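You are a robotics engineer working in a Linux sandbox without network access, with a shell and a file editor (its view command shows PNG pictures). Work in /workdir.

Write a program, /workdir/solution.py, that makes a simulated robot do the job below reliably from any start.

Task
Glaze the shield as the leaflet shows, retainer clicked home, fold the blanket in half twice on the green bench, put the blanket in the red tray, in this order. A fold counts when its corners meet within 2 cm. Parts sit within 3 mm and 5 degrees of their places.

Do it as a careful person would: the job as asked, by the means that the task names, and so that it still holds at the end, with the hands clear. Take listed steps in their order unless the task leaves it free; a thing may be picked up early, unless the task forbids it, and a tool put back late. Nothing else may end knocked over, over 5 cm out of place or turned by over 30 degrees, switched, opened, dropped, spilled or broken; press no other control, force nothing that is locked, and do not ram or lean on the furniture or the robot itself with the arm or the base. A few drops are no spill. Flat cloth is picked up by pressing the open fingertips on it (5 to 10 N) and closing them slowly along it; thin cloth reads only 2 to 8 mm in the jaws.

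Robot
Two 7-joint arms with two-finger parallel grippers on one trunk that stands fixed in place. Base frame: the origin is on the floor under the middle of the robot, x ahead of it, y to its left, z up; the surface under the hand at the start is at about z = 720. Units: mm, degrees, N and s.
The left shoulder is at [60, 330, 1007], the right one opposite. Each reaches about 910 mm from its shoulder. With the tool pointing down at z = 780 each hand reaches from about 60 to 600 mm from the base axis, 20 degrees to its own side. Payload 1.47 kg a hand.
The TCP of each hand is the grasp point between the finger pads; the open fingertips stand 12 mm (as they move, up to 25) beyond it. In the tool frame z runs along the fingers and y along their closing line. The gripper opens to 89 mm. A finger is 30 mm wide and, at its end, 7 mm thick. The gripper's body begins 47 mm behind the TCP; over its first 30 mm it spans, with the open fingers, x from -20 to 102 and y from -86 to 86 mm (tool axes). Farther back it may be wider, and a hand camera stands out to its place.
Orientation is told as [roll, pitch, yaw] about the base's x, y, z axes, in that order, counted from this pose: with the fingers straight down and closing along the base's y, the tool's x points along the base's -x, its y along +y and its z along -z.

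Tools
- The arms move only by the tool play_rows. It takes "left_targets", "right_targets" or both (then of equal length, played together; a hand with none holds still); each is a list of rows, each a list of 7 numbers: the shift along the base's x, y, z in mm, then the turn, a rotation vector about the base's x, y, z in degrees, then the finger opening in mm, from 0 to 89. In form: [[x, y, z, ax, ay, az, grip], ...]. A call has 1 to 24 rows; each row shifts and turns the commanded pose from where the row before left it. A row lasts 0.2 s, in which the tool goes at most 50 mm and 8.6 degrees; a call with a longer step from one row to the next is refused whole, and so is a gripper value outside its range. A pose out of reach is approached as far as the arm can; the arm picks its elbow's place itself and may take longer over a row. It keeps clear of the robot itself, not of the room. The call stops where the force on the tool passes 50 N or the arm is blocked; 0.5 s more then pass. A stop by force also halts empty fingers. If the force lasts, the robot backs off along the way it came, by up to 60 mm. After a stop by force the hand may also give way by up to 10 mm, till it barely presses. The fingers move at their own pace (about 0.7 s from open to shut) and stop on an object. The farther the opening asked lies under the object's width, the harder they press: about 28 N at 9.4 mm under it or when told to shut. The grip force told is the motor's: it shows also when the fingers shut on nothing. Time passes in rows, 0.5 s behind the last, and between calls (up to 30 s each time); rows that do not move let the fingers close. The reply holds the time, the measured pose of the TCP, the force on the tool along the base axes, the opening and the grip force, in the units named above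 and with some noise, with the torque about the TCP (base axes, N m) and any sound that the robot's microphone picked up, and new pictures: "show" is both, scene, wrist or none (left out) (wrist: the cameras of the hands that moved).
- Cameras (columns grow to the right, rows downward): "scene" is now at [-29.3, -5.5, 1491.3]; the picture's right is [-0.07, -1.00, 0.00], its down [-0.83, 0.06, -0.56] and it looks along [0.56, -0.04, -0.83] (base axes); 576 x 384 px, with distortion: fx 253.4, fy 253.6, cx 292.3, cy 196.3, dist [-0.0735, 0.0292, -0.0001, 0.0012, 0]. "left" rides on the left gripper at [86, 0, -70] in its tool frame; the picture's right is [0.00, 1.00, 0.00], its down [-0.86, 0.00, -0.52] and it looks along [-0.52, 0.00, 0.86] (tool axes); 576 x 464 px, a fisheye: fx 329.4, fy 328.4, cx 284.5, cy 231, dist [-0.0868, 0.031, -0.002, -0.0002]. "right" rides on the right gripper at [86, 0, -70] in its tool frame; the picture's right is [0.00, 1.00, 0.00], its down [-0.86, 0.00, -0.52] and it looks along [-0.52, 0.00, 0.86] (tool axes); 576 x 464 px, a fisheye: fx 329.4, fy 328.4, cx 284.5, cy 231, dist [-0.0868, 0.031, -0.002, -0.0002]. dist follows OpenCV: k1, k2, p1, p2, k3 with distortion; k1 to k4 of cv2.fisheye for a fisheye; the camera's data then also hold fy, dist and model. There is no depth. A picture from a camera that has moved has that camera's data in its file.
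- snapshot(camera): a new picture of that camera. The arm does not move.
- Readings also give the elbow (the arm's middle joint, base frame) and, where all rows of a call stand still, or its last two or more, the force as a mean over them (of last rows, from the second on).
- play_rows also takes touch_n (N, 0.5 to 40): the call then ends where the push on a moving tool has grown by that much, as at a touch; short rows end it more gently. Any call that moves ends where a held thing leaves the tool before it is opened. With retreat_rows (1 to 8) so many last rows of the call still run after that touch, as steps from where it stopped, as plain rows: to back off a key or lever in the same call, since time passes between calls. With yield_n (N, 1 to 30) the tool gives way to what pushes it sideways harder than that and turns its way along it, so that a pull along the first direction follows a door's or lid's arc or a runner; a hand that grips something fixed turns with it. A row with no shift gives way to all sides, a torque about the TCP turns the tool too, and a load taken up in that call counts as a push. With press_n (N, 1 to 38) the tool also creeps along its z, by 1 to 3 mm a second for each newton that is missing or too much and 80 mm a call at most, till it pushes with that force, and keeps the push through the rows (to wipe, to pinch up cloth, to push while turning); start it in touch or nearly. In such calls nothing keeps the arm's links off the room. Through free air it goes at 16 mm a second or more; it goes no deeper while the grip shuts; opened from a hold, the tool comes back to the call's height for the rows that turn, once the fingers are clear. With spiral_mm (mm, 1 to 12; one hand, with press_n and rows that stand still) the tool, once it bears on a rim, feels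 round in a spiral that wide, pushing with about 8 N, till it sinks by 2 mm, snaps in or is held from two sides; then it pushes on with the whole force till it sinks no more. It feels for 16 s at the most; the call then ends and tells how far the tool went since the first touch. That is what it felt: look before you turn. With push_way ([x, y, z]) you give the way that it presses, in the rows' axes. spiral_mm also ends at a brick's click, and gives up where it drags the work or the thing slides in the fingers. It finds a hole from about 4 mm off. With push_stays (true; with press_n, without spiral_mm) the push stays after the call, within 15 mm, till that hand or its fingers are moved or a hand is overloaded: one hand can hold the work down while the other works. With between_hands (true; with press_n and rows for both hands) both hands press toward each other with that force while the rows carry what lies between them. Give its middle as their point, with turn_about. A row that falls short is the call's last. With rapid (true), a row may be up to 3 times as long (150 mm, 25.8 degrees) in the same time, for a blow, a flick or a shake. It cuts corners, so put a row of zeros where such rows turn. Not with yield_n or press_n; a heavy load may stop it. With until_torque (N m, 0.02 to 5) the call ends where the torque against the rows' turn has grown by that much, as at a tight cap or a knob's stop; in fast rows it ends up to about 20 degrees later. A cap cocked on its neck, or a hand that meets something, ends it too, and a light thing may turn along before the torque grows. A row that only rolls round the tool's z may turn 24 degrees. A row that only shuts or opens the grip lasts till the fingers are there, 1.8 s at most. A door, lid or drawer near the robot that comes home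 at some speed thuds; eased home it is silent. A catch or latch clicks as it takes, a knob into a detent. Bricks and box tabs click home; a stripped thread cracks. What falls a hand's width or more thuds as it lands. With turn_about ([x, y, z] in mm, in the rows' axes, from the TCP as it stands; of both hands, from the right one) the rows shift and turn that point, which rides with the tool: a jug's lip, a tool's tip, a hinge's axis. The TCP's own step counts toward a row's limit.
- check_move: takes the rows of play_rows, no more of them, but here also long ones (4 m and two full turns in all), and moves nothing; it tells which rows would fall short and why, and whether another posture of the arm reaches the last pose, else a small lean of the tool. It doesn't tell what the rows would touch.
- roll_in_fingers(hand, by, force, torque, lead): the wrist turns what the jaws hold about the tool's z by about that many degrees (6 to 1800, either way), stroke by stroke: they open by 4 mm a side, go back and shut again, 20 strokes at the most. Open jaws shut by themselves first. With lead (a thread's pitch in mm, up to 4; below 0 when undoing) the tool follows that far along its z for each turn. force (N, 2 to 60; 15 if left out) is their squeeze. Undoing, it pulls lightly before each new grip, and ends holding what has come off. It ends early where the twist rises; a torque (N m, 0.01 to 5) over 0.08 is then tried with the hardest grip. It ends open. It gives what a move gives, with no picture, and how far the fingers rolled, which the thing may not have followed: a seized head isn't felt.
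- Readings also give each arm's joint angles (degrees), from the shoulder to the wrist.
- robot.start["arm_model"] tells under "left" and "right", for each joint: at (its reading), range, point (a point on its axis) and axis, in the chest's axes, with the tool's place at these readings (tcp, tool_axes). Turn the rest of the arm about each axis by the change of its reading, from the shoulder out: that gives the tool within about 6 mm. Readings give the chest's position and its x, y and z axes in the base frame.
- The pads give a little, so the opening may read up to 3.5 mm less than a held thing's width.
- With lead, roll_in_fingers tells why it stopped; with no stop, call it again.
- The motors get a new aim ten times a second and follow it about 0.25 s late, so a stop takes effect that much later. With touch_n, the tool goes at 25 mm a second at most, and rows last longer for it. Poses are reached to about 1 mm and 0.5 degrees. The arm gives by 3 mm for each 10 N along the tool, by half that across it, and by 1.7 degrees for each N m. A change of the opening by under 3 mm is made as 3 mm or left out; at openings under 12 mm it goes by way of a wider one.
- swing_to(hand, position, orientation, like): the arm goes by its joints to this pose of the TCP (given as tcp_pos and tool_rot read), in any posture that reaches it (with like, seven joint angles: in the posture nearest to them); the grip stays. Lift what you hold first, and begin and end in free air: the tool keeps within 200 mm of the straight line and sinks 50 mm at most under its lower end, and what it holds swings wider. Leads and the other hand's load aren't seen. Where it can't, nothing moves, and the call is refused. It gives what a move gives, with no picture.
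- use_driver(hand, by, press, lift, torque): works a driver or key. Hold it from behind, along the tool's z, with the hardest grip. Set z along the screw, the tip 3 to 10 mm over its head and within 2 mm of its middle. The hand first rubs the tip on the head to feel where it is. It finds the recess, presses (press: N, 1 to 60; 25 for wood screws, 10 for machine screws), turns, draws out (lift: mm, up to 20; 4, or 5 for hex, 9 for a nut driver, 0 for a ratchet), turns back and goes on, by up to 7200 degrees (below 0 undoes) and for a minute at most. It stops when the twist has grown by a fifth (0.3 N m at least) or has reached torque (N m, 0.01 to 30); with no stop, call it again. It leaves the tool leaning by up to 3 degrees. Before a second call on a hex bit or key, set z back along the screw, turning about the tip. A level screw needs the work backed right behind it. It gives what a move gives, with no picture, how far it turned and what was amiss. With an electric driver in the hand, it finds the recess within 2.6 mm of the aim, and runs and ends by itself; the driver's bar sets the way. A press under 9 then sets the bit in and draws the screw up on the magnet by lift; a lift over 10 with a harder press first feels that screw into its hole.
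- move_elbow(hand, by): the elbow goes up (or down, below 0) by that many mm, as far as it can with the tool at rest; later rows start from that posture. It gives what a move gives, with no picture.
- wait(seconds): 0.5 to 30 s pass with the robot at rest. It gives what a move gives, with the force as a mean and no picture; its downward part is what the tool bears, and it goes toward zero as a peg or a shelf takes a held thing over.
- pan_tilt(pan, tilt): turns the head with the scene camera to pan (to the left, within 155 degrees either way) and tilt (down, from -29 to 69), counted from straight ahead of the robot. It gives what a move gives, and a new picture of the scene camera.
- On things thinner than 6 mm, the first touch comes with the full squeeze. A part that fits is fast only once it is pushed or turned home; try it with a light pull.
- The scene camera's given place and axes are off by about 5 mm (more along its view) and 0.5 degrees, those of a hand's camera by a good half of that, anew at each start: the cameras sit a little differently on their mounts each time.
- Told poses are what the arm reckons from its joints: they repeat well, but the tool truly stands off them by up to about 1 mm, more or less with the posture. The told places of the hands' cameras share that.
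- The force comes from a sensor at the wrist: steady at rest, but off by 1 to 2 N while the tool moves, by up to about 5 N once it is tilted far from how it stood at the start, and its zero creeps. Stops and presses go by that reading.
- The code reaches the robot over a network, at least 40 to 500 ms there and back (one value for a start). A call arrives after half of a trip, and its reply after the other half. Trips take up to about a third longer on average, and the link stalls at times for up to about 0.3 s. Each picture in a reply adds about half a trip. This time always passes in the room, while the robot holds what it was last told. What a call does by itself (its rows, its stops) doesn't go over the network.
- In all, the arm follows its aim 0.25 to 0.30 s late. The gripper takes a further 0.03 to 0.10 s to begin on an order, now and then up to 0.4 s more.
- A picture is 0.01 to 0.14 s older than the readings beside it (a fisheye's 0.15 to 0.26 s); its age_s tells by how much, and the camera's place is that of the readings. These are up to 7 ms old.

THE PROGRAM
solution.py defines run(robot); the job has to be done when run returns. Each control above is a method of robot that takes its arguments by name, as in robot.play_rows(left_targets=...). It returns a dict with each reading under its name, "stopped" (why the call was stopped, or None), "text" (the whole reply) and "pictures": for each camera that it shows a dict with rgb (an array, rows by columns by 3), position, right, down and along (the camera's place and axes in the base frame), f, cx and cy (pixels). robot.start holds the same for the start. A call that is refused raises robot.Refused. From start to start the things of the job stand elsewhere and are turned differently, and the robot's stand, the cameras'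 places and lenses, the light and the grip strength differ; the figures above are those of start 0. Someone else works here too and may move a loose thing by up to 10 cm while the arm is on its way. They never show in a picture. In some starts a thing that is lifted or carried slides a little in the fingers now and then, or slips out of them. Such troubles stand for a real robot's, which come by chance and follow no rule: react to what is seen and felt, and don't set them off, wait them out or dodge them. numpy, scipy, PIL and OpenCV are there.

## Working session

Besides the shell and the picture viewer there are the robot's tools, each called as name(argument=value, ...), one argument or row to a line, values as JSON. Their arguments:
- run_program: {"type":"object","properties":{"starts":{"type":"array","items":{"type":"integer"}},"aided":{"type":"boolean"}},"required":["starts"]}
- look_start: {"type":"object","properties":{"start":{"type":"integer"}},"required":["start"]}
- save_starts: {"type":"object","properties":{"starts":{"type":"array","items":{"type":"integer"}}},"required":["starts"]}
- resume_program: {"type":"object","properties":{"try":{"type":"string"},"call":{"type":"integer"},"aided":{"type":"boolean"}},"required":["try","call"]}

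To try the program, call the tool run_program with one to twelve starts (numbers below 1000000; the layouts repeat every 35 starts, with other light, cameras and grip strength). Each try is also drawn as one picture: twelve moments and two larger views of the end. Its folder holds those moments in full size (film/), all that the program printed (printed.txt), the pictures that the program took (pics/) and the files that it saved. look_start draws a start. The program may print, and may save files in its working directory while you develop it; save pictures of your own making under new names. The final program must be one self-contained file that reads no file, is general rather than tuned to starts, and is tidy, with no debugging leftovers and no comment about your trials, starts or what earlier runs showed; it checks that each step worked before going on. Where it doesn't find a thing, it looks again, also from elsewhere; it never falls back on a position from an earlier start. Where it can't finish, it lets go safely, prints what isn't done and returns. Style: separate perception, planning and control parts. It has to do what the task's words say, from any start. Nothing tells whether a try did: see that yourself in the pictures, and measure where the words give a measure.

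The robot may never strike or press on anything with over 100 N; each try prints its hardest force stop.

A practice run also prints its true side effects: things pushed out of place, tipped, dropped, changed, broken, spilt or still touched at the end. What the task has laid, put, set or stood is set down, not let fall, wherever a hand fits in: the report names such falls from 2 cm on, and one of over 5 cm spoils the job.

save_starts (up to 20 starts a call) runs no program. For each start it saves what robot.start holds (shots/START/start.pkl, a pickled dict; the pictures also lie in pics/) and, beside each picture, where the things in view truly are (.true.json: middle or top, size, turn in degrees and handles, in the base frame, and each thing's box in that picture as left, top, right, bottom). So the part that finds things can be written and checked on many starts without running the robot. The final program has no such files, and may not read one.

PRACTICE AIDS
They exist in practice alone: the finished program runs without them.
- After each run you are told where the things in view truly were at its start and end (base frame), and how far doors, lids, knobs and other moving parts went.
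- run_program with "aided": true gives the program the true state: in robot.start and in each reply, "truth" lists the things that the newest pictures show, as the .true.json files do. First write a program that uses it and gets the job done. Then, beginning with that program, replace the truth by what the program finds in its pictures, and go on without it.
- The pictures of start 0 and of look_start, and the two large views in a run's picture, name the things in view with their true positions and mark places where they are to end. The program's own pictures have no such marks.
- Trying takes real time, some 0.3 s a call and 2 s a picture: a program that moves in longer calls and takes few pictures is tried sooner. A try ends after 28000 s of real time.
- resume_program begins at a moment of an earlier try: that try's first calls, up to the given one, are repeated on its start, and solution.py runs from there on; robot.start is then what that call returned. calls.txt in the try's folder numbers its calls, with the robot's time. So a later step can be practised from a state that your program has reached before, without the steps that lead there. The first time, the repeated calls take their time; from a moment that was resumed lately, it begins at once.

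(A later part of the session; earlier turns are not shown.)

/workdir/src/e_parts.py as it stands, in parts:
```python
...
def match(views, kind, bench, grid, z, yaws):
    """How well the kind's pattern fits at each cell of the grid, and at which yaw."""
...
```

```bash
cd /workdir && diff src_bak_038/j_fold.py src/j_fold.py | grep -n -i -A6 -B3 "corner\|ear" | head -70; grep -h VARIANT runs/038*/log.txt; python3 my/cs.py 038 | grep -v patch | cut -c1-150; cat > my/st2.py <<'E'
import sys,glob,re,ast,numpy as np
np.set_printoptions(precision=0,suppress=True,linewidth=200)
for b in sys.argv[1:]:
  for d in sorted(glob.glob('/workdir/runs/%s_start*'%b),key=lambda d:int(d.split('start')[-1])):
    L=open(d+'/log.txt').read().split('\n'); order=None; stage=0
    for l in L:
        m=re.match(r'## (\w+) call (\d+) t (\S+) w (\d+) (\[\[.*?\]\]) (\[.*?\])(.*)',l)
        if m: last=np.array(ast.literal_eval(m.group(5)),float); call=m.group(2)
        if l.startswith('square'):
            c=last-last.mean(0); near=np.argsort(c[:,0])[:2]; far=np.argsort(c[:,0])[2:]
            NL,NR=near[np.argsort(-c[near,1])]; FL,FR=far[np.argsort(-c[far,1])]
            order=[NL,FL,FR,NR]; stage=0
        if l.startswith('patch'): 
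            stage+=1
            if stage==1: mid=(last[order[0],1]+last[order[3],1])/2,(last[order[1],1]+last[order[2],1])/2; print('\n'+d[-12:],end=' ')
            if stage==2: print('end',last[order,1]-last[order[1],1],end='')
        if stage==1 and l.startswith('pinch'):
            P=re.findall(r"\('(\w+)', (\[.*?\]), \[.*?\], ([\d.]+)\)",l)
            P={h:(ast.literal_eval(p),w) for h,p,w in P}
            print('[%s %s %+d %+d]'%(P['left'][1],P['right'][1],P['left'][0][1]-mid[1],P['right'][0][1]-mid[0]),end=' ')
        if stage==1 and m and m.group(1)=='lifted': print('liftz',last[order,2]-720,end=' ')
        if stage==1 and m and m.group(1)=='placed':
            t=[np.array([float(x) for x in s.split()]) for s in re.findall(r'\[(.*?)\]',m.group(7))]
            print('placed',last[order,1]-[t[1][1],t[0][1],t[0][1],t[1][1]],end=' ')
print()
E
python3 my/st2.py 039 041
```

```text
13->             raise Trouble("the blanket could not be folded neatly in time")
14-> 
15-23c24
16:<         """A picture from high above the bench, by the camera of the nearer hand if none is named."""
17----
18->         """A picture from high above the bench; if no hand is named, by the calibrated left camera where it reaches."""
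19-25c26
20-<             hand = "left" if place[1] > 0 else "right"
21----
22->             hand, place = ("left", (place[0], max(place[1], 30))) if place[1] > -100 else ("right", place)
--
36->             yaw += wrap(closing_yaw(hand, grip, yaw) - yaw, 180)
37->             if self.close_on({hand: pinch_pose(hand, grip, yaw, deeper)}):
38-82a85,96
39:>     def pinch_one_ply(self, hand, corner, outline):
40:>         """Pinches up a corner; where a second ply comes with it, the upper ply's edge beside it instead."""
41:>         held = self.pinch(hand, corner)
42->         for distance in (80, 130):
43->             if held and self.hands.width(hand) > ONE_PLY:
44:>                 grip = edge_beside(outline, corner, self.hands.tips(OTHER[hand]), distance)
45->                 note("peel", grip.xy, grip_cost(hand, grip, self.layout))
46->                 if grip_cost(hand, grip, self.layout) < UNFIT:
47->                     self.let_go(hand)
48->                     held = self.pinch(hand, grip)
49->         return held
50-> 
--
68-178c198
69-<             holder, free, grip = holders[0], OTHER[holders[0]], None
70----
71:>             holder, free, corner = holders[0], OTHER[holders[0]], None
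72-183,184c203,204
73-<                 grip = choose_neighbour(free, outline, self.layout, hands.tips(holder))
74-<                 self.spy("survey", outline, [] if grip is None else [grip])
75----
76:>                 corner = choose_neighbour(free, outline, self.layout, hands.tips(holder))
77:>                 self.spy("survey", outline, [] if corner is None else [corner])
78-189,198c209,216
79-<             yaws = {**HANG_YAWS, holder: HANG_YAWS[holder] * (1 if grip is None or not self.UNTWIST else 3)}
80-<             keeper, grip = (holder, self.draw_out(holder)) if grip is None else (free, grip)
81-<             draped = False
82-<             if grip is not None and self.pinch(free, grip, closing_yaw(free, grip, HANG_YAWS[free])):
83-<                 span = self.hang(390, yaws, 30, 130)
--
87-<                     self.let_go(OTHER[keeper])
88-<         raise Trouble("the blanket could not be spread")
89----
90:>             if corner is None:
91->                 tip = self.draw_out(holder)
92->                 draped = tip is not None and self.pinch(free, tip) and self.drape(HANG_YAWS)
93->             else:
94->                 untwisted = {**HANG_YAWS, holder: 270.0 * SIDE[holder]}
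95:>                 draped = self.pinch_one_ply(free, corner, outline) and self.drape(untwisted)
96->             if draped:
97:>                 self.let_go(free if corner is None else holder)
98-242c260
99-<     def crease(self, hand, grip, inward=(0.0, 0.0)):
100----
101->     def crease(self, hand, grip):
102-245d262
103-<         pose = pinch_pose(hand, grip, closing_yaw(hand, grip, 135 * SIDE[hand]))
--
113-252d267
114-<         self.spy("creased")
115-289a305,312
116:>     def lies_flat(self, corner):
117:>         """Looks at the near left corner from outside, from where a tip that stands up seems to be missing."""
118->         self.park("right")
119:>         outline = Outline(self.overview(corner + (-50, 50), "left", 190), Grid(corner, 170, 1.0), self.layout)
120->         self.spy("survey", outline)
VARIANT 35 True
VARIANT 0 False
VARIANT 35 False
VARIANT 0 True
VARIANT 35 True
VARIANT 0 True
VARIANT 35 True
VARIANT 0 False
VARIANT 35 False
VARIANT 0 True
VARIANT 35 True
VARIANT 0 True
71 glazed 0)] 189.40 w 338 e0 e391 
   #176 w1237 sq [394.9 400.6 399.1 397.3] [5.4 5.6 5.3 8.4] z[1, 1, 1, 18] d8 
   #185 w1280 sq [396.5 400. 396.6 398.8] [14.3 5.8 4.2 8.6] z[1, 1, 1, 1] d14 
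   #233 w1631 sq [381.8 403.1 398.9 400.6] [ 2. 1.9 10.5 8.4] z[1, 8, 1, 3] d9 
   #243 w1667 sq [383.3 403.1 396.4 399.6] [ 2.6 1.8 10.3 8.2] z[1, 8, 1, 3] d8 
72 glazed 0)] 347.30 w 617 e0 e347 e334 e362 e0 FINISHED 2222
73 glazed 0)] 196.70 w 352 e0 e280 e0 e0 e0 e0 e278 FINISHED 2192
74 glazed 0)] 203.20 w 355 e0 e393 
   #190 w1345 sq [393.7 398.9 397.4 397. ] [3.5 5.6 5.6 8.5] z[5, 1, 1, 17] d5 
   #197 w1388 sq [396.1 399.2 395.1 397.9] [13.8 6. 5.4 8.6] z[5, 1, 1, 1] d10 
   #247 w1790 sq [384.1 397.8 394.9 399.9] [ 2.6 2.3 10.7 7.7] z[1, 4, 1, 1] d5 
   #254 w1825 sq [389.7 397.5 388.7 399.5] [ 3.2 4. 10. 7. ] z[1, 4, 1, 1] d2 
75 glazed 0)] 355.30 w 630 e0 e395 
   #271 w1409 sq [388.7 398.3 395.1 396.9] [7.4 5.4 4.7 7.1] z[1, 1, 1, 1] d4 
   #280 w1459 sq [387.8 396.6 393.4 396.9] [6. 5.6 4.9 6.6] z[1, 1, 1, 1] d4 
76 glazed 0)] 210.70 w 384 e0 e312 e395 
   #205 w1410 sq [392.6 398.4 396.1 396. ] [5.9 7.1 5.7 6.5] z[1, 1, 1, 1] d6 
   #212 w1449 sq [392.5 397. 392.3 397.3] [10.6 6.6 4.6 7. ] z[1, 1, 1, 2] d11 
77 glazed 0)] 206.70 w 385 e0 e396 clear ['right'] 
   #187 w1347 sq [394.4 403.5 400.1 399.1] [5.7 4.6 6. 4. ] z[3, 1, 1, 8] d4 
   #196 w1387 sq [394.7 404.2 398.2 400. ] [6.1 5.8 7. 4.1] z[3, 4, 1, 8] d8 
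78 glazed 0)] 197.60 w 369 e0 e395 e0 e393 FINISHED 2321
79 glazed 0)] 227.20 w 415 e0 e398 clear ['right'] 
   #224 w1643 sq [389.5 397.1 395.3 395. ] [5.1 3.5 5.2 4. ] z[4, 1, 1, 5] d10 
   #231 w1685 sq [390.5 396.4 393. 395. ] [7.5 3.7 5. 3.7] z[4, 2, 1, 5] d12 
80 glazed 0)] 324.10 w 593 FINISHED 597
81 glazed 0)] 184.60 w 354 e0 e380 
   #167 w1256 sq [394.5 402.1 401.1 401.8] [5. 2.2 3.1 3.9] z[1, 1, 5, 1] d4 
   #176 w1294 sq [394.5 401.4 399. 401.4] [9.6 1.5 3.4 3.7] z[1, 1, 5, 2] d9 
82 glazed 0)] 188.60 w 341 e0 e0 e0 e0 e0 e0 FINISHED 2347

/039_start73 [4.0 4.9 +1 +3] [4.0 5.6 +1 +3] liftz [44. 31. 30. 33.] placed [160. 165. 161. 148.] end [ -7.   0.  -5. -18.]
/039_start74 [4.8 4.8 +0 +2] [4.8 5.5 +0 +2] liftz [40. 28. 30. 30.] placed [165. 169. 158. 154.] end [ -5.   0. -11. -15.]
/039_start75 [4.8 2.2 -3 +2] [6.3 3.3 -3 +2] Traceback (most recent call last):
  File "/workdir/my/st2.py", line 20, in <module>
    print('[%s %s %+d %+d]'%(P['left'][1],P['right'][1],P['left'][0][1]-mid[1],P['right'][0][1]-mid[0]),end=' ')
                             ~^^^^^^^^
KeyError: 'left'
```

```bash
cd /workdir && grep -n -A14 "def crease" src_bak_038/j_fold.py; grep -n -A32 "def flatten" src_bak_038/j_fold.py; grep -n -A8 "def corner_grip\|def ear" src_bak_038/g_clplan.py; grep -h -A3 "## creased" runs/038_start7[1479]/log.txt | cut -c1-200 | head -40; sed -i "s/            print('\[%s %s %+d/            if len(P)==2: print('[%s %s %+d/" my/st2.py; python3 my/st2.py 039 041
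```

```text
242:    def crease(self, hand, grip, inward=(0.0, 0.0)):
243-        """Pinches up a ridge and strokes it flat again; from then on the cloth tends to bend up there."""
244-        hands = self.hands
245-        pose = pinch_pose(hand, grip, closing_yaw(hand, grip, 135 * SIDE[hand]))
246-        self.park(OTHER[hand])
247-        self.touch(hand, pose, PINCH_OPENING)
248-        widths = PINCH_OPENING * np.array([3, 3, 2, 1, 0, 0, 0, 0, 0, 0, 0, 1, 2, 3, 3]) / 3
249-        hands.play({hand: [[*np.multiply(inward, (before - width) / 2), 0, 0, 0, 0, width]
250-                           for before, width in zip(widths, widths[1:])]}, press_n=7)
251-        hands.go(hand, hands.pose(hand).shifted(dz=90))
252-        self.spy("creased")
253-
254-    def lay_open(self, end):
255-        """Hangs the blanket up by its near end and lays it down towards the robot, the hem over the bench's edge."""
256-        span = self.take_sides(side_grips(end, HEM)) and self.hang(350, HANG_YAWS, 6, 40)
290:    def flatten(self):
291-        """Lays the blanket out with all four corners showing; returns the middles of its sides."""
292-        end, turned = None, False
293-        for _ in range(12):
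294-            self.spy("turn")
295-            if end is None:
296-                end, turned = self.spread(), False
297-                if not self.SHORT:
298-                    end = self.clear_sides(end)
299-                    if end is not None:
300-                        self.lay_open(end)
301-                        end = None if self.free_hands() else self.survey().end(180)
302-            end = self.clear_sides(end)
303-            if end is None:
304-                continue
305-            if not turned:
306-                self.crease(*hem_grip(end))
307-            (self.lay_open if turned else self.turn_over)(end)
308-            end, turned = None, not turned
309-            if self.free_hands():
310-                continue
311-            outline = self.survey()
312-            if not turned and self.sweep(outline.end(180)):
313-                outline = self.survey()
314-            if not turned and middle_grips(outline):
315-                corner = corner_grip(outline.end(180), "left")
316-                self.crease("left", corner, corner.inward)
317-                outline = self.survey()
318-                grips = middle_grips(outline)
319-                if grips and not hindered(grips, self.layout):
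320-                    return grips
321-            end = outline.end(180)
322-        raise Trouble("the blanket could not be laid flat")
93:def corner_grip(end, hand):
94-    inward = unit(end.sides[hand] + inward_of(end, hand))
95-    return Grip(end.corners[hand] + 6 * inward, inward, "corner")
96-
97-
98-def is_whole(end):
99-    """Whether this end has about the blanket's width."""
100-    return abs(width_of(end) - BLANKET) < 18
101-
## creased call 133 t 305.70 w 885 [[701, -225, 724], [376, -189, 724], [400, 182, 721], [712, 125, 740]] [326, 371, 317, 350, 506, 459]
pinch [('left', [457.0, 166.0, 743.0], [0.0, 0.0], 2.4), ('right', [442.0, -194.0, 743.0], [0.0, 0.0], 2.4)]
together None [2.4, 2.4]
together stopped in row 4 (right hand): the force on the tool changed by as muc [2.4, 2.4]
--
## creased call 183 t 421.40 w 1274 [[356, -228, 721], [745, -225, 721], [742, 170, 721], [355, 149, 721]] [389, 395, 387, 377, 554, 540]
## survey call 185 t 425.30 w 1280 [[356, -228, 721], [745, -225, 721], [742, 170, 721], [355, 149, 721]] [389, 395, 387, 377, 554, 540] [404.6 402.4] 0.97
square [396.5 400.  396.6 398.8] [14.3  5.8  4.2  8.6]
## creased call 191 t 438.50 w 1316 [[355, -228, 721], [743, -226, 721], [738, 171, 721], [354, 145, 721]] [388, 397, 384, 373, 553, 537]
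pinch [('left', [402.0, 144.0, 743.0], [0.0, 0.0], 2.4), ('right', [407.0, -221.0, 743.0], [0.0, 0.0], 2.4)]
together None [2.4, 2.4]
together stopped in row 5 (left hand): the force on the tool changed by as much [2.4, 2.4]
--
## creased call 241 t 540.70 w 1661 [[741, -230, 721], [347, -219, 728], [346, 157, 721], [737, 161, 723]] [394, 376, 391, 391, 552, 544]
## survey call 243 t 544.70 w 1667 [[741, -230, 721], [347, -219, 728], [346, 157, 721], [737, 161, 723]] [394, 376, 391, 391, 552, 544] [404.3 402.2] 0.96
square [383.3 403.1 396.4 399.6] [ 2.6  1.8 10.3  8.2]
pinch [('left', [540.0, 145.0, 743.0], [0.0, 0.0], 2.4), ('right', [542.0, -216.0, 743.0], [0.0, 0.0], 2.4)]
--
## creased call 146 t 339.60 w 945 [[630, -130, 723], [359, -140, 721], [357, 247, 721], [669, 210, 740]] [271, 387, 314, 342, 465, 467]
pinch [('left', [411.0, 234.0, 743.0], [0.0, 0.0], 3.0), ('right', [415.0, -128.0, 743.0], [0.0, 0.0], 2.2)]
together None [3.0, 2.2]
together stopped in row 4 (right hand): the force on the tool changed by as muc [3.0, 2.2]
--
## creased call 196 t 464.60 w 1385 [[308, -132, 725], [697, -131, 721], [696, 263, 721], [306, 247, 721]] [389, 394, 390, 379, 553, 543]
## survey call 197 t 467.30 w 1388 [[308, -132, 725], [697, -131, 721], [696, 263, 721], [306, 247, 721]] [389, 394, 390, 379, 553, 543] [402.9 400.8] 0.97
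square [396.1 399.2 395.1 397.9] [13.8  6.   5.4  8.6]
## creased call 203 t 480.80 w 1438 [[306, -132, 725], [696, -130, 721], [695, 263, 721], [308, 248, 721]] [390, 393, 387, 380, 554, 541]
pinch [('left', [356.0, 240.0, 743.0], [0.0, 0.0], 2.2), ('right', [362.0, -122.0, 743.0], [0.0, 0.0], 2.2)]
together None [2.2, 2.2]
together stopped in row 5 (left hand): the force on the tool changed by as much [2.2, 2.2]
--
## creased call 253 t 597.90 w 1819 [[697, -128, 721], [302, -132, 724], [299, 253, 721], [683, 262, 721]] [395, 385, 384, 390, 550, 548]
## survey call 254 t 600.70 w 1825 [[697, -128, 721], [302, -132, 724], [299, 253, 721], [683, 262, 721]] [395, 385, 384, 390, 550, 548] [401.5 399.1] 0.97
square [389.7 397.5 388.7 399.5] [ 3.2  4.  10.   7. ]
pinch [('left', [489.0, 244.0, 743.0], [0.0, 0.0], 3.0), ('right', [500.0, -118.0, 743.0], [0.0, 0.0], 3.0)]
--
## creased call 153 t 328.90 w 998 [[392, 165, 723], [763, 121, 741], [628, -200, 721], [360, -214, 722]] [373, 348, 268, 380, 434, 524]
pinch [('left', [447.0, 148.0, 743.0], [0.0, 0.0], 2.3), ('right', [414.0, -213.0, 743.0], [0.0, 0.0], 2.7)]
together None [2.3, 2.7]
together stopped in row 5 (left hand): the force on the tool changed by as much [2.3, 2.7]

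/039_start73 [4.0 4.9 +1 +3] [4.0 5.6 +1 +3] liftz [44. 31. 30. 33.] placed [160. 165. 161. 148.] end [ -7.   0.  -5. -18.]
/039_start74 [4.8 4.8 +0 +2] [4.8 5.5 +0 +2] liftz [40. 28. 30. 30.] placed [165. 169. 158. 154.] end [ -5.   0. -11. -15.]
/039_start75 [4.8 2.2 -3 +2] [6.3 3.3 -3 +2] 
/039_start76 [4.1 7.1 +1 +6] [5.1 4.1 +1 +6] liftz [66. 40. 32. 33.] placed [132. 152. 157. 141.] end [-21.   0.   5. -12.]
/039_start81 [5.2 6.3 -1 +7] [4.8 6.3 -1 +7] liftz [38. 27. 29. 28.] placed [162. 167. 161. 154.] end [ -5.   0.  -7. -13.]
/039_start82 
/039_start83 [3.9 4.8 +0 +5] [5.1 5.1 +0 +5] liftz [42. 30. 29. 29.] placed [161. 166. 165. 155.] end [ -5.   0.  -1. -11.]
/039_start84 [6.0 2.4 +11 +2] [7.2 2.4 +11 +2] 
/041_start92 [4.0 2.3 +1 -2] [4.0 6.9 +1 -2] [5.6 4.3 +1 -2] liftz [40. 32. 28. 33.] placed [164. 165. 164. 147.] end [ -2.   0.  -1. -18.]
/041_start93 [5.1 2.6 +2 +0] [6.4 3.8 +2 +0] [3.8 3.8 +2 +0] [4.5 3.8 +2 +0] 
/041_start94 [5.2 2.3 +3 +5] [6.7 4.0 +3 +5] [4.0 5.2 +3 +5] liftz [42. 32. 22. 31.] placed [162. 167. 172. 151.] end [ -5.   0.   5. -16.]
/041_start96 [4.2 7.2 +3 +6] [4.2 6.5 +3 +6] liftz [38. 28. 30. 31.] placed [164. 169. 163. 150.] end [ -4.   0.  -7. -19.]
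/041_start97 [4.0 6.8 +2 +2] [5.2 4.8 +2 +2] liftz [37. 35. 30. 29.] placed [162. 165. 162. 156.] end [-2.  0. -3. -7.]
/041_start98 [5.5 2.5 +3 +0] [6.5 2.5 +3 +0] [2.1 2.5 +169 -198] [2.5 2.5 +180 -191] 
/041_start99 [6.1 2.4 +4 -3] [6.7 2.4 +4 -3] [2.4 2.4 +203 -162] [2.9 1.9 +197 -172] 
/041_start99 [2.9 2.4 +3 -1] [6.4 2.4 +3 -1] 
041_start109 [5.9 6.7 -1 +3] [4.1 6.3 -1 +3] liftz [44. 28. 30. 32.] placed [160. 167. 162. 147.] end [ -7.   0.  -5. -19.]
041_start110 [5.2 6.0 +5 +4] [4.0 5.2 +5 +4] liftz [41. 30. 29. 34.] placed [162. 166. 161. 145.] end [ -5.   0.  -5. -21.]
041_start111 [4.1 7.2 +5 +6] [4.1 5.3 +5 +6] liftz [41. 30. 31. 34.] placed [162. 165. 157. 148.] end [ -3.   0.  -9. -17.]
041_start122 [4.0 4.8 -1 +6] [5.2 6.4 -1 +6] liftz [43. 30. 30. 31.] placed [157. 166. 162. 153.] end [ -9.   0.  -4. -13.]
```

```bash
cd /workdir; ls; wc -l src/*; cat mk.sh; cat src/j_fold.py
```

```text
mk.sh
my
pics
runs
shots
solution.py
src
src_bak_028
src_bak_030
src_bak_038
src_bak_040
start0
    112 src/a_head.py
    106 src/b_cam.py
    122 src/c_ctl.py
    195 src/d_outline.py
     46 src/dev.py
    185 src/e_parts.py
     51 src/f_reach.py
    180 src/g_clplan.py
    132 src/g_glplan.py
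    130 src/h_hands.py
    320 src/i_glaze.py
    492 src/j_fold.py
     35 src/k_main.py
      0 src/old
     23 src/x_10.py
     89 src/x_11.py
     20 src/x_12.py
     41 src/x_13.py
     30 src/x_16.py
     13 src/x_17.py
      8 src/x_18.py
     12 src/x_20.py
      7 src/x_21.py
     12 src/x_22.py
     11 src/x_23.py
     40 src/x_24.py
     45 src/x_25.py
      5 src/x_25b.py
      6 src/x_26.py
     17 src/x_27.py
     26 src/x_28.py
     54 src/x_29.py
     44 src/x_a.py
     10 src/x_gl.py
      5 src/x_t.py
   2624 total
#!/bin/bash
# mk.sh experiment : builds a development solution
cd /workdir/src; cat a_head.py b_cam.py e_parts.py d_outline.py f_reach.py g_glplan.py g_clplan.py h_hands.py i_glaze.py j_fold.py k_main.py dev.py x_a.py $1.py > ../solution.py
cd ..; python3 -c "import ast;ast.parse(open('solution.py').read())"


class Folder:
    """Spreads the blanket, folds it twice and lays it in the tray."""

    PATIENCE = 3600.0

    def __init__(self, hands):
        self.hands, self.layout = hands, None
        self.random = np.random.default_rng(0)

    def spy(self, *a):
        pass

    def mind_time(self):
        self.spy("turn")
        if self.hands.reply["time_s"] > self.PATIENCE:
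            raise Trouble("the blanket could not be folded neatly in time")

    def holding(self, *hands):
        return all(0.9 < self.hands.width(hand) < 25 and self.hands.grip[hand] < 1 for hand in hands or HANDS)

    def overview(self, place, hand=None, height=455.0):
        """A picture from high above the bench; if no hand is named, by the calibrated left camera where it reaches."""
        if hand is None:
            hand, place = ("left", (place[0], max(place[1], 30))) if place[1] > -100 else ("right", place)
            if self.layout is not None:
                self.park(OTHER[hand])
        place = at(np.add(place, (86, 0)), BENCH_Z + height)
        yaw = SIDE[hand] * max(0, SIDE[hand] * bearing(hand, place) + 20)
        return self.hands.travel(hand, reaching(hand, place, yaw), grip=PINCH_OPENING, look=True)

    def find_layout(self):
        for place in ((290, 0), (240, -200), (240, 150)):
            self.layout = find_layout(self.overview(place))
            if self.layout is not None:
                self.layout = find_layout(self.overview(self.layout.place(10))) or self.layout
                self.locate_tray()
                note("layout", self.layout)
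                return
        raise Trouble("the bench's edge and the tray were not found")

    def park(self, hand):
        pose = Pose(at(self.layout.place(110, 340 * SIDE[hand]), BENCH_Z + 230), 90 * SIDE[hand])
        if np.linalg.norm(self.hands.pose(hand).p - pose.p) > 10:
            self.hands.travel(hand, pose, grip=PINCH_OPENING)

    def survey(self, depth=40.0, height=455.0):
        for aside in (0, -200, 200):
            view = self.overview(self.layout.place(depth, aside), height=height)
            outline = Outline(view, Grid(self.layout.place(230, aside), (290, 380), 1.5), self.layout)
            if outline.found:
                self.spy("survey", outline)
                return outline
        raise Trouble("the blanket was not found")

    def look_at(self, hand, place, yaw, height=150.0, half=110.0):
        view = self.hands.look_from(hand, looking_at(hand, at(place, BENCH_Z), height, yaw, slant=0.25),
                                    grip=PINCH_OPENING)
        return Outline(view, Grid(place, half, half / 110), self.layout)

    def together(self, *steps, **options):
        """Takes both hands through these pairs of poses; tells whether both still hold the blanket."""
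        stopped = self.hands.follow({hand: [step[hand] for step in steps] for hand in HANDS}, **options)
        note("together", stopped and stopped[:70], [self.hands.width(h) for h in HANDS])
        return self.holding()

    def approach(self, poses, grip):
        """Brings the empty hands to these poses over the blanket, the higher one last."""
        for hand in sorted(poses, key=lambda hand: self.hands.pose(hand).p[2], reverse=True):
            self.hands.travel(hand, poses[hand], grip=grip)

    def pinch(self, hand, grip):
        """Looks at a place on the rim and pinches it up; tells whether that worked."""
        yaw = closing_yaw(hand, grip, HANG_YAWS[hand])
        for deeper in (0, 4, 8):
            grip = self.look_at(hand, grip.xy + 8 * grip.inward, yaw).grip_near(grip)
            if grip is None:
                break
            yaw += wrap(closing_yaw(hand, grip, yaw) - yaw, 180)
            if self.close_on({hand: pinch_pose(hand, grip, yaw, deeper)}):
                return True
        return False

    def pinch_one_ply(self, hand, corner, outline):
        """Pinches up a corner; where a second ply comes with it, the upper ply's edge beside it instead."""
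        held = self.pinch(hand, corner)
        for distance in (80, 130):
            if held and self.hands.width(hand) > ONE_PLY:
                grip = edge_beside(outline, corner, self.hands.tips(OTHER[hand]), distance)
                note("peel", grip.xy, grip_cost(hand, grip, self.layout))
                if grip_cost(hand, grip, self.layout) < UNFIT:
                    self.let_go(hand)
                    held = self.pinch(hand, grip)
        return held

    def close_on(self, poses, lift=28):
        """Lowers the open hands on the cloth and pinches it up; tells whether all of them hold it."""
        hands = self.hands
        if any(finger_room(pose, self.layout) < 3 for pose in poses.values()):
            note("no room")
            return False
        hands.follow({hand: [pose.shifted(dz=70), pose.shifted(dz=16)] for hand, pose in poses.items()},
                     grips=dict.fromkeys(poses, PINCH_OPENING), step=35)
        if all(np.linalg.norm(hands.pose(hand).p - pose.shifted(dz=16).p) < 12 for hand, pose in poses.items()):
            self.gather(poses, PINCH_OPENING, lift)
        missed = [hand for hand in poses if not self.holding(hand) or hands.width(hand) < 1.4]
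        if missed:
            self.let_go(*missed)
        return not missed

    def gather(self, poses, opening, lift, press=7):
        """Presses the open fingertips on the cloth and closes them slowly along it."""
        hands = self.hands
        hands.follow({hand: [pose.shifted(dz=-8)] for hand, pose in poses.items()}, step=5, touch_n=3)
        widths = [opening] * 4 * (len(poses) - 1) + [*np.linspace(opening, 0, 4)[1:]]
        leaning = any(np.linalg.norm(pose.lean) > 5 for pose in poses.values())
        hands.play({hand: [[0] * 6 + [width] for width in widths] for hand in poses}, press_n=press,
                   **({"push_way": [0, 0, -1]} if leaning else {}))
        hands.follow({hand: [hands.pose(hand).shifted(dz=lift)] for hand in poses}, step=15)
        note("pinch", [(hand, pose.p.round().tolist(), pose.lean.round().tolist(), hands.width(hand)) for hand, pose in poses.items()])

    def let_go(self, *hands, opening=PINCH_OPENING):
        self.hands.set_grip(dict.fromkeys(hands, opening), rate=opening / 2 + 1, rest=0)
        ways = {}
        for hand in hands:
            pose = self.hands.pose(hand)
            back = pose.shifted(*(-45 * pose.axes[:, 2]))
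            tips = self.hands.tips(hand) + back.p - pose.p
            ways[hand] = [back, reaching(hand, at(tips, max(tips[2], BENCH_Z + 130)), pose.yaw,
                                         pose.lean * (len(hands) > 1))]
        self.hands.follow(ways)

    def free_hands(self):
        """Opens the hands that are shut on nothing; returns those that hold the blanket."""
        for hand in HANDS:
            if not self.holding(hand) and self.hands.grip[hand] < 1:
                self.let_go(hand)
        return [hand for hand in HANDS if self.holding(hand)]

    def take_tip(self, dice):
        choice = choose_tip(self.survey(10), self.layout, dice)
        if choice is not None:
            hand, grip = choice
            self.park(OTHER[hand])
            self.pinch(hand, grip)

    def draw_out(self, holder):
        """Lifts the blanket by one hand and draws it out on the bench; returns the end that trails."""
        hands, free, side = self.hands, OTHER[holder], SIDE[holder]
        self.park(free)
        way = [(self.layout.place(200, -90 * side), 230), (self.layout.place(190, -140 * side), 420),
               (self.layout.place(190, 190 * side), 140)]
        hands.go(holder, *(reaching(holder, at(place, BENCH_Z + height), 90 * side) for place, height in way))
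        if not self.holding(holder):
            return None
        outline = self.look_at(free, self.layout.place(190, -90 * side), -90 * side, 240, 200)
        return choose_far_tip(free, outline, self.layout, hands.tips(holder))

    def hang(self, height, yaws, lean, reach):
        """Lifts the blanket clear of the bench and draws it taut; returns the hands' distance, or None."""
        hands, goal = self.hands, self.layout.place(130)
        tips = {hand: hands.tips(hand) for hand in HANDS}
        line, centre = (tips["left"] - tips["right"])[:2], (tips["left"] + tips["right"])[:2] / 2
        span, start = max(np.linalg.norm(line) - 8, 170), {hand: hands.pose(hand).yaw for hand in HANDS}
        steps = [pair_poses(centre + share * (goal - centre), rise * height, span,
                            {hand: start[hand] + share * (yaws[hand] - start[hand]) for hand in HANDS},
                            lean * (1 + share) / 2, heading(line) + share * wrap(90 - heading(line)))
                 for share, rise in ((0.15, 0.4), (0.55, 0.75), (1.0, 1.0))]
        if not (self.together(*steps) and self.together(pair_poses(goal, height, min(span + reach, 440), yaws, lean),
                                                         step=5, touch_n=3)):
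            return None
        span = np.linalg.norm(hands.tips("left") - hands.tips("right"))
        note("stretched", span)
        return span - 8

    def sway(self, span, yaws, *way, **options):
        """Takes the hanging blanket along a way given as depth on the bench, height and inward lean."""
        return self.together(*(pair_poses(self.layout.place(depth), height, span, yaws, lean)
                               for depth, height, lean in way), **options)

    def drape(self, yaws):
        """Hangs the blanket between the hands and draws it over the bench's edge; tells whether both kept it."""
        span = self.hang(390, yaws, 30, 130)
        way = (-55, 390, 30), (-55, 240, 30), (60, 180, 30), (345, 120, 25), (375, 30, 12)
        return bool(span) and self.sway(span, yaws, *way)

    def spread(self):
        """Goes from corner to corner of the blanket till a whole edge trails; returns that end."""
        hands, draped = self.hands, False
        for turn in itertools.count():
            self.mind_time()
            holders = self.free_hands()
            if not holders:
                self.take_tip(lambda: self.random.uniform(0, 8 * turn))
                draped = False
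                continue
            holder, free, corner = holders[0], OTHER[holders[0]], None
            if draped:
                view = self.overview(self.layout.place(20, 60 * SIDE[free]), free, 370)
                outline = Outline(view, Grid(self.layout.place(200), (250, 300), 1.25), self.layout)
                end = outline.end(180)
                corner = choose_neighbour(free, outline, self.layout, hands.tips(holder))
                self.spy("survey", outline, [] if corner is None else [corner])
                note("end", width_of(end))
                if is_whole(end):
                    self.let_go(holder)
                    return end
            if corner is None:
                tip = self.draw_out(holder)
                draped = tip is not None and self.pinch(free, tip) and self.drape(HANG_YAWS)
            else:
                untwisted = {**HANG_YAWS, holder: 270.0 * SIDE[holder]}
                draped = self.pinch_one_ply(free, corner, outline) and self.drape(untwisted)
            if draped:
                self.let_go(free if corner is None else holder)

    def take_sides(self, grips):
        """Pinches up a ridge on both side edges at once."""
        for _ in range(2):
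            poses = {hand: pinch_pose(hand, grips[hand], closing_yaw(hand, grips[hand], HANG_YAWS[hand]))
                     for hand in HANDS if not self.holding(hand)}
            self.approach({hand: pose.shifted(dz=110) for hand, pose in poses.items()}, PINCH_OPENING)
            if self.close_on(poses):
                return True
        return False

    def touch(self, hand, pose, opening):
        """Sets the fingertips down on the blanket."""
        self.hands.travel(hand, pose.shifted(dz=90), grip=opening)
        self.hands.go(hand, pose.shifted(dz=16))
        self.hands.go(hand, pose.shifted(dz=-10), step=5, touch_n=3)

    def sweep(self, end):
        """Strokes out the corners of an end that lie turned in, while the other hand holds the blanket down."""
        hands = self.hands
        for hand in needs_sweep(end):
            path, holder = sweep_path(hand, end), OTHER[hand]
            spot = end.corners[hand] + 200 * end.sides[hand] + 250 * inward_of(end, hand)
            self.park(hand)
            self.touch(holder, reaching(holder, at(spot, BENCH_Z + 4), 270 * SIDE[holder]), 0.0)
            hands.rest(holder, press_n=7, push_stays=True)
            hands.travel(hand, path[0].shifted(dz=30), grip=0.0)
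            hands.go(hand, *path, step=22, rest=5)
            hands.follow({each: [hands.pose(each).shifted(dz=110)] for each in HANDS})
            self.spy("swept")
        return bool(needs_sweep(end))

    def pull(self, place, shift, twist=0.0):
        """Slides the blanket along under the fingertips of the nearer hand; to turn it, they are spread."""
        hands, hand = self.hands, "left" if place[1] > 0 else "right"
        opening = 70.0 * bool(twist)
        goal = reaching(hand, at(place + shift, BENCH_Z + 4), 180 * SIDE[hand] - twist / 2, opening=opening)
        self.park(OTHER[hand])
        self.touch(hand, goal.shifted(*-shift), opening)
        pose = hands.pose(hand).shifted(*shift)
        hands.go(hand, Pose(pose.p, pose.yaw + twist, pose.lean), step=14, twist=6, press_n=5)
        hands.go(hand, hands.pose(hand).shifted(dz=90))

    def crease(self, hand, grip):
        """Pinches up a ridge and strokes it flat again; from then on the cloth tends to bend up there."""
        hands = self.hands
        self.park(OTHER[hand])
        self.touch(hand, pinch_pose(hand, grip, closing_yaw(hand, grip, 135 * SIDE[hand])), PINCH_OPENING)
        thirds = (3, 2, 1, 0, 0, 0, 0, 0, 0, 0, 1, 2, 3, 3)
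        hands.play({hand: [[0] * 6 + [PINCH_OPENING * third / 3] for third in thirds]}, press_n=7)
        hands.go(hand, hands.pose(hand).shifted(dz=90))

    def lay_open(self, end):
        """Hangs the blanket up by its near end and lays it down towards the robot, the hem over the bench's edge."""
        span = self.take_sides(side_grips(end, HEM)) and self.hang(350, HANG_YAWS, 6, 40)
        if not (span and self.sway(span, HANG_YAWS, (300, 350, 6), (345, 330, 6), (150, 170, 6), (-12, 52, 0),
                                   (-12, 10, 0))):
            return
        self.let_go(*HANDS)
        far = self.survey().end(0)
        self.sweep(far)
        depth = 315 if far is None else np.mean([corner[0] for corner in far.corners.values()]) - self.layout.front
        note("far depth", depth, far and far.cuts)
        self.pull(self.layout.place(225), np.array([np.clip(BLANKET + 27 - depth, 70, 135), 0.0]))

    def turn_over(self, end):
        """Hangs the blanket up by its near end and draws it over the bench's edge, the other side up."""
        span = self.take_sides(side_grips(end, HEM)) and self.hang(350, HANG_YAWS, 6, 40)
        if span and self.sway(span, HANG_YAWS, (-55, 350, 6), (-55, 220, 6), (60, 160, 6), (310, 100, 6), (345, 15, 0)):
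            self.let_go(*HANDS)

    def clear_sides(self, end):
        """Draws the blanket away from what keeps the hands off its sides; returns its near end then, or None."""
        for _ in range(3):
            if not is_whole(end):
                break
            blocked = hindered(side_grips(end, HEM), self.layout)
            if not blocked:
                return end
            corner = end.corners[blocked[0]]
            spot = corner + 70 * inward_of(end, blocked[0]) + 40 * end.sides[blocked[0]]
            if self.layout.room(spot) < 30:
                break
            note("clear", blocked)
            self.pull(spot, self.layout.place(40, SIDE[blocked[0]] * BLANKET / 2) - corner)
            end = self.survey().end(180)
        return None

    def lies_flat(self, corner):
        """Looks at the near left corner from outside, from where a tip that stands up seems to be missing."""
        self.park("right")
        outline = Outline(self.overview(corner + (-50, 50), "left", 190), Grid(corner, 170, 1.0), self.layout)
        self.spy("survey", outline)
        note("ear", outline.found and outline.cut_at(corner))
        return outline.found and outline.cut_at(corner) < 7.5

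    def flatten(self):
        """Lays the blanket out with all four corners showing; returns the middles of its sides."""
        end, turned = None, False
        while True:
            self.mind_time()
            end = self.clear_sides(end)
            if end is None:
                end, turned = self.spread(), False
                continue
            if not turned:
                self.crease(*hem_grip(end))
            (self.lay_open if turned else self.turn_over)(end)
            end, turned = None, not turned
            if self.free_hands():
                continue
            outline = self.survey()
            if not turned and self.sweep(outline.end(180)):
                outline = self.survey()
            end, grips = outline.end(180), None if turned else middle_grips(outline)
            if grips and not hindered(grips, self.layout) and self.lies_flat(end.corners["left"]):
                return grips

    def first_fold(self, grips):
        """Lifts the blanket by the middles of its sides and draws both halves over the bench's edge."""
        span = self.take_sides(grips) and self.hang(225, HANG_YAWS, 4, 40)
        if not (span and self.sway(span, HANG_YAWS, (-55, 225, 4), (-55, 140, 4), (40, 100, 4), (190, 50, 0),
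                                   (205, 10, 0))):
            return False
        self.spy("placed")
        self.let_go(*HANDS)
        return True

    def take_both_plies(self, poses):
        """Pinches up a ridge, then takes it anew at its foot, which gets the lower ply deep into the jaws too."""
        hands = self.hands
        if not self.close_on(poses, lift=12) or hands.width("right") < 3.6:
            return False
        self.spy("gripped")
        for opening in (44, 26):
            hands.set_grip(dict.fromkeys(HANDS, opening), rate=20, rest=0)
            self.gather(poses, opening, 12, press=10)
            self.spy("gripped")
            if self.holding() and 3.8 < hands.width("right") < 8.5:
                return True
        return False

    def smooth_out(self, poses):
        """Undoes a pinch by opening the fingers while they press on the cloth."""
        held = [hand for hand in poses if self.holding(hand)]
        if held:
            self.hands.follow({hand: [poses[hand].shifted(dz=-8)] for hand in held}, step=5, touch_n=3)
            self.hands.play({hand: [[0] * 6 + [width] for width in (0, 0, 15, 30, PINCH_OPENING)] for hand in held},
                            press_n=7)
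            self.let_go(*held)
            self.spy("smoothed")

    def second_fold(self, strip):
        """Lifts the strip by the middles of its long edges and lays both halves down sideways."""
        hands, layout = self.hands, self.layout
        angle = wrap(heading(strip.axis) - 90, 180)
        self.park("right")
        for inset in (27, 33):
            span = strip.size[1] - 20 - inset
            centre = strip.centre + (inset - 20) / 2 * towards(angle) + 3 * towards(angle + 90)
            poses = tandem_poses(centre, 0, span, angle, PINCH_OPENING)
            hands.travel("left", poses["left"].shifted(dz=110), grip=PINCH_OPENING)
            hands.travel("right", poses["right"].shifted(-40, 0, 110), grip=PINCH_OPENING)
            if self.take_both_plies(poses):
                break
            self.smooth_out(poses)
        else:
            return False
        depth, start = min(225, 572 - layout.front), min(190, 270 - layout.middle)
        if not self.together(tandem_poses(centre, 100, span, angle),
                             tandem_poses(layout.place(depth, start), 197, span, lean=TRAIL_LEAN), step=35):
            return False
        self.spy("lifted")
        way = (12, 174), (80, 147), (150, 102), (235, 48), (268, 24), (270, 13)
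        if not self.together(*(tandem_poses(layout.place(depth, start - ahead), height, span, lean=TRAIL_LEAN)
                               for ahead, height in way), step=30):
            return False
        self.spy("placed")
        self.let_go(*HANDS, opening=20)
        return True

    def locate_tray(self):
        pose = looking_at("right", at(self.layout.tray.centre, BENCH_Z), 380, -90, slant=0.2)
        self.park("left")
        grid, red = find_tray(self.hands.travel("right", pose, grip=PINCH_OPENING, look=True), TRAY_RIM_Z)
        if red is not None and np.abs(enclose(grid, red).size - 2 * TRAY_HALF).max() < 25:
            self.layout = self.layout._replace(tray=enclose(grid, red))

    def feel_front(self, y):
        """Finds the bench's front edge by touch."""
        hands, place = self.hands, np.array([self.layout.front, y])
        hands.travel("right", ledge_pose(place + (-14, 0), 90, WIDE), grip=WIDE)
        hands.go("right", ledge_pose(place + (-14, 0), -10, WIDE), step=20)
        if hands.go("right", ledge_pose(place + (16, 0), -10, WIDE), step=6, touch_n=2):
            front = hands.tips("right")[0] - WIDE / 2 * np.cos(np.radians(LEDGE_LEAN))
            note("face", front, self.layout.front)
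            self.layout = self.layout._replace(front=front)
        hands.go("right", ledge_pose(place + (-8, 0), -10, WIDE), ledge_pose(place + (-8, 0), 130, WIDE), step=25)

    def take_ledge(self, y):
        """Grips all plies of the crease that stands out over the bench's front; tells whether that worked."""
        hands, place = self.hands, np.array([self.layout.front - 3, y])
        hands.travel("right", ledge_pose(place + (-38, 0), 90, WIDE), grip=WIDE)
        hands.go("right", *(ledge_pose(place + (depth, 0), height, WIDE)
                            for depth, height in ((-38, 4), (-22, -16), (-6, -28), (0, -26), (0, 3))), step=15, rest=1)
        hands.shut_along("right", {width: ledge_pose(place, 3, width) for width in (WIDE, 65, 50, 40, 30, 22, 14, 7)})
        note("ledge", hands.width("right"), np.round(hands.reply["right_joint angles"]))
        self.spy("gripped")
        if self.holding("right") and hands.width("right") > 4:
            hands.go("right", *lifting_path(place), step=25)
            return self.holding("right")
        self.let_go("right")
        return False

    def stow(self, packet):
        """Turns the folded blanket's crease out over the bench's edge, takes it there and lays it in the tray."""
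        hands = self.hands
        self.locate_tray()
        y = max(-40, self.layout.right + 115)
        self.feel_front(y)
        goal, twist = np.array([self.layout.front - OVERHANG + packet.size.mean() / 2, y]), -90
        for _ in range(3):
            self.pull(packet.centre, goal - packet.centre, twist - wrap(heading(packet.axis), 90))
            self.park("left")
            outline = self.look_at("right", goal, -90, 230, 170)
            self.spy("survey", outline)
            if not outline.found:
                return False
            packet, twist = outline.patch, 0
            note("at ledge", packet.centre - goal, wrap(heading(packet.axis), 90))
            if abs(packet.centre[0] - goal[0]) < 11 and abs(wrap(heading(packet.axis), 90)) < 8:
                break
        if not self.take_ledge(packet.centre[1]):
            return False
        path = towing_path(self.layout.tray)
        hands.go("right", *path[:3], step=25, rest=3)
        self.spy("lifted")
        hands.go("right", *path[3:], step=22)
        self.spy("placed")
        self.let_go("right", opening=34)
        return True

    def stowed(self):
        """The outline of what lies in and around the tray."""
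        self.locate_tray()
        view = self.hands.view("right")
        return Outline(view, Grid(self.layout.tray.centre, 240, 1.25), self.layout, BENCH_Z + 8)

    def fetch_back(self, outline):
        """Takes a blanket that lies badly in the tray out again."""
        hands, tray = self.hands, self.layout.tray
        spot = tray.centre + np.clip(outline.centre - tray.centre, -60, 60)
        pose = reaching("right", at(spot, BENCH_Z + 8), -90, opening=PINCH_OPENING)
        hands.travel("right", pose.shifted(dz=110), grip=PINCH_OPENING)
        hands.go("right", pose.shifted(dz=35))
        self.gather({"right": pose}, PINCH_OPENING, 28)
        hands.go("right", reaching("right", at(spot, BENCH_Z + 380), -90))

    def fold_and_stow(self):
        for attempt in itertools.count():
            slack = 7.5 + 0.5 * attempt
            if not self.free_hands():
                self.find_layout()
            strip = self.first_fold(self.flatten()) and folded_patch(self.survey(30, 380), BLANKET, slack)
            packet = strip and self.second_fold(strip) and folded_patch(self.survey(60, 380), BLANKET / 2, slack)
            note("ROUND", attempt, bool(strip), bool(packet))
            if packet and self.stow(packet):
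                outline = self.stowed()
                self.spy("survey", outline)
                if not outline.found:
                    continue
                inside = max(self.layout.outside_tray(point) for point in outline.rim) < 0
                if inside and folded_patch(outline, BLANKET / 2, slack + 5):
                    return
                if self.layout.outside_tray(outline.centre) < 0:
                    self.fetch_back(outline)wc: src/old: Is a directory
```

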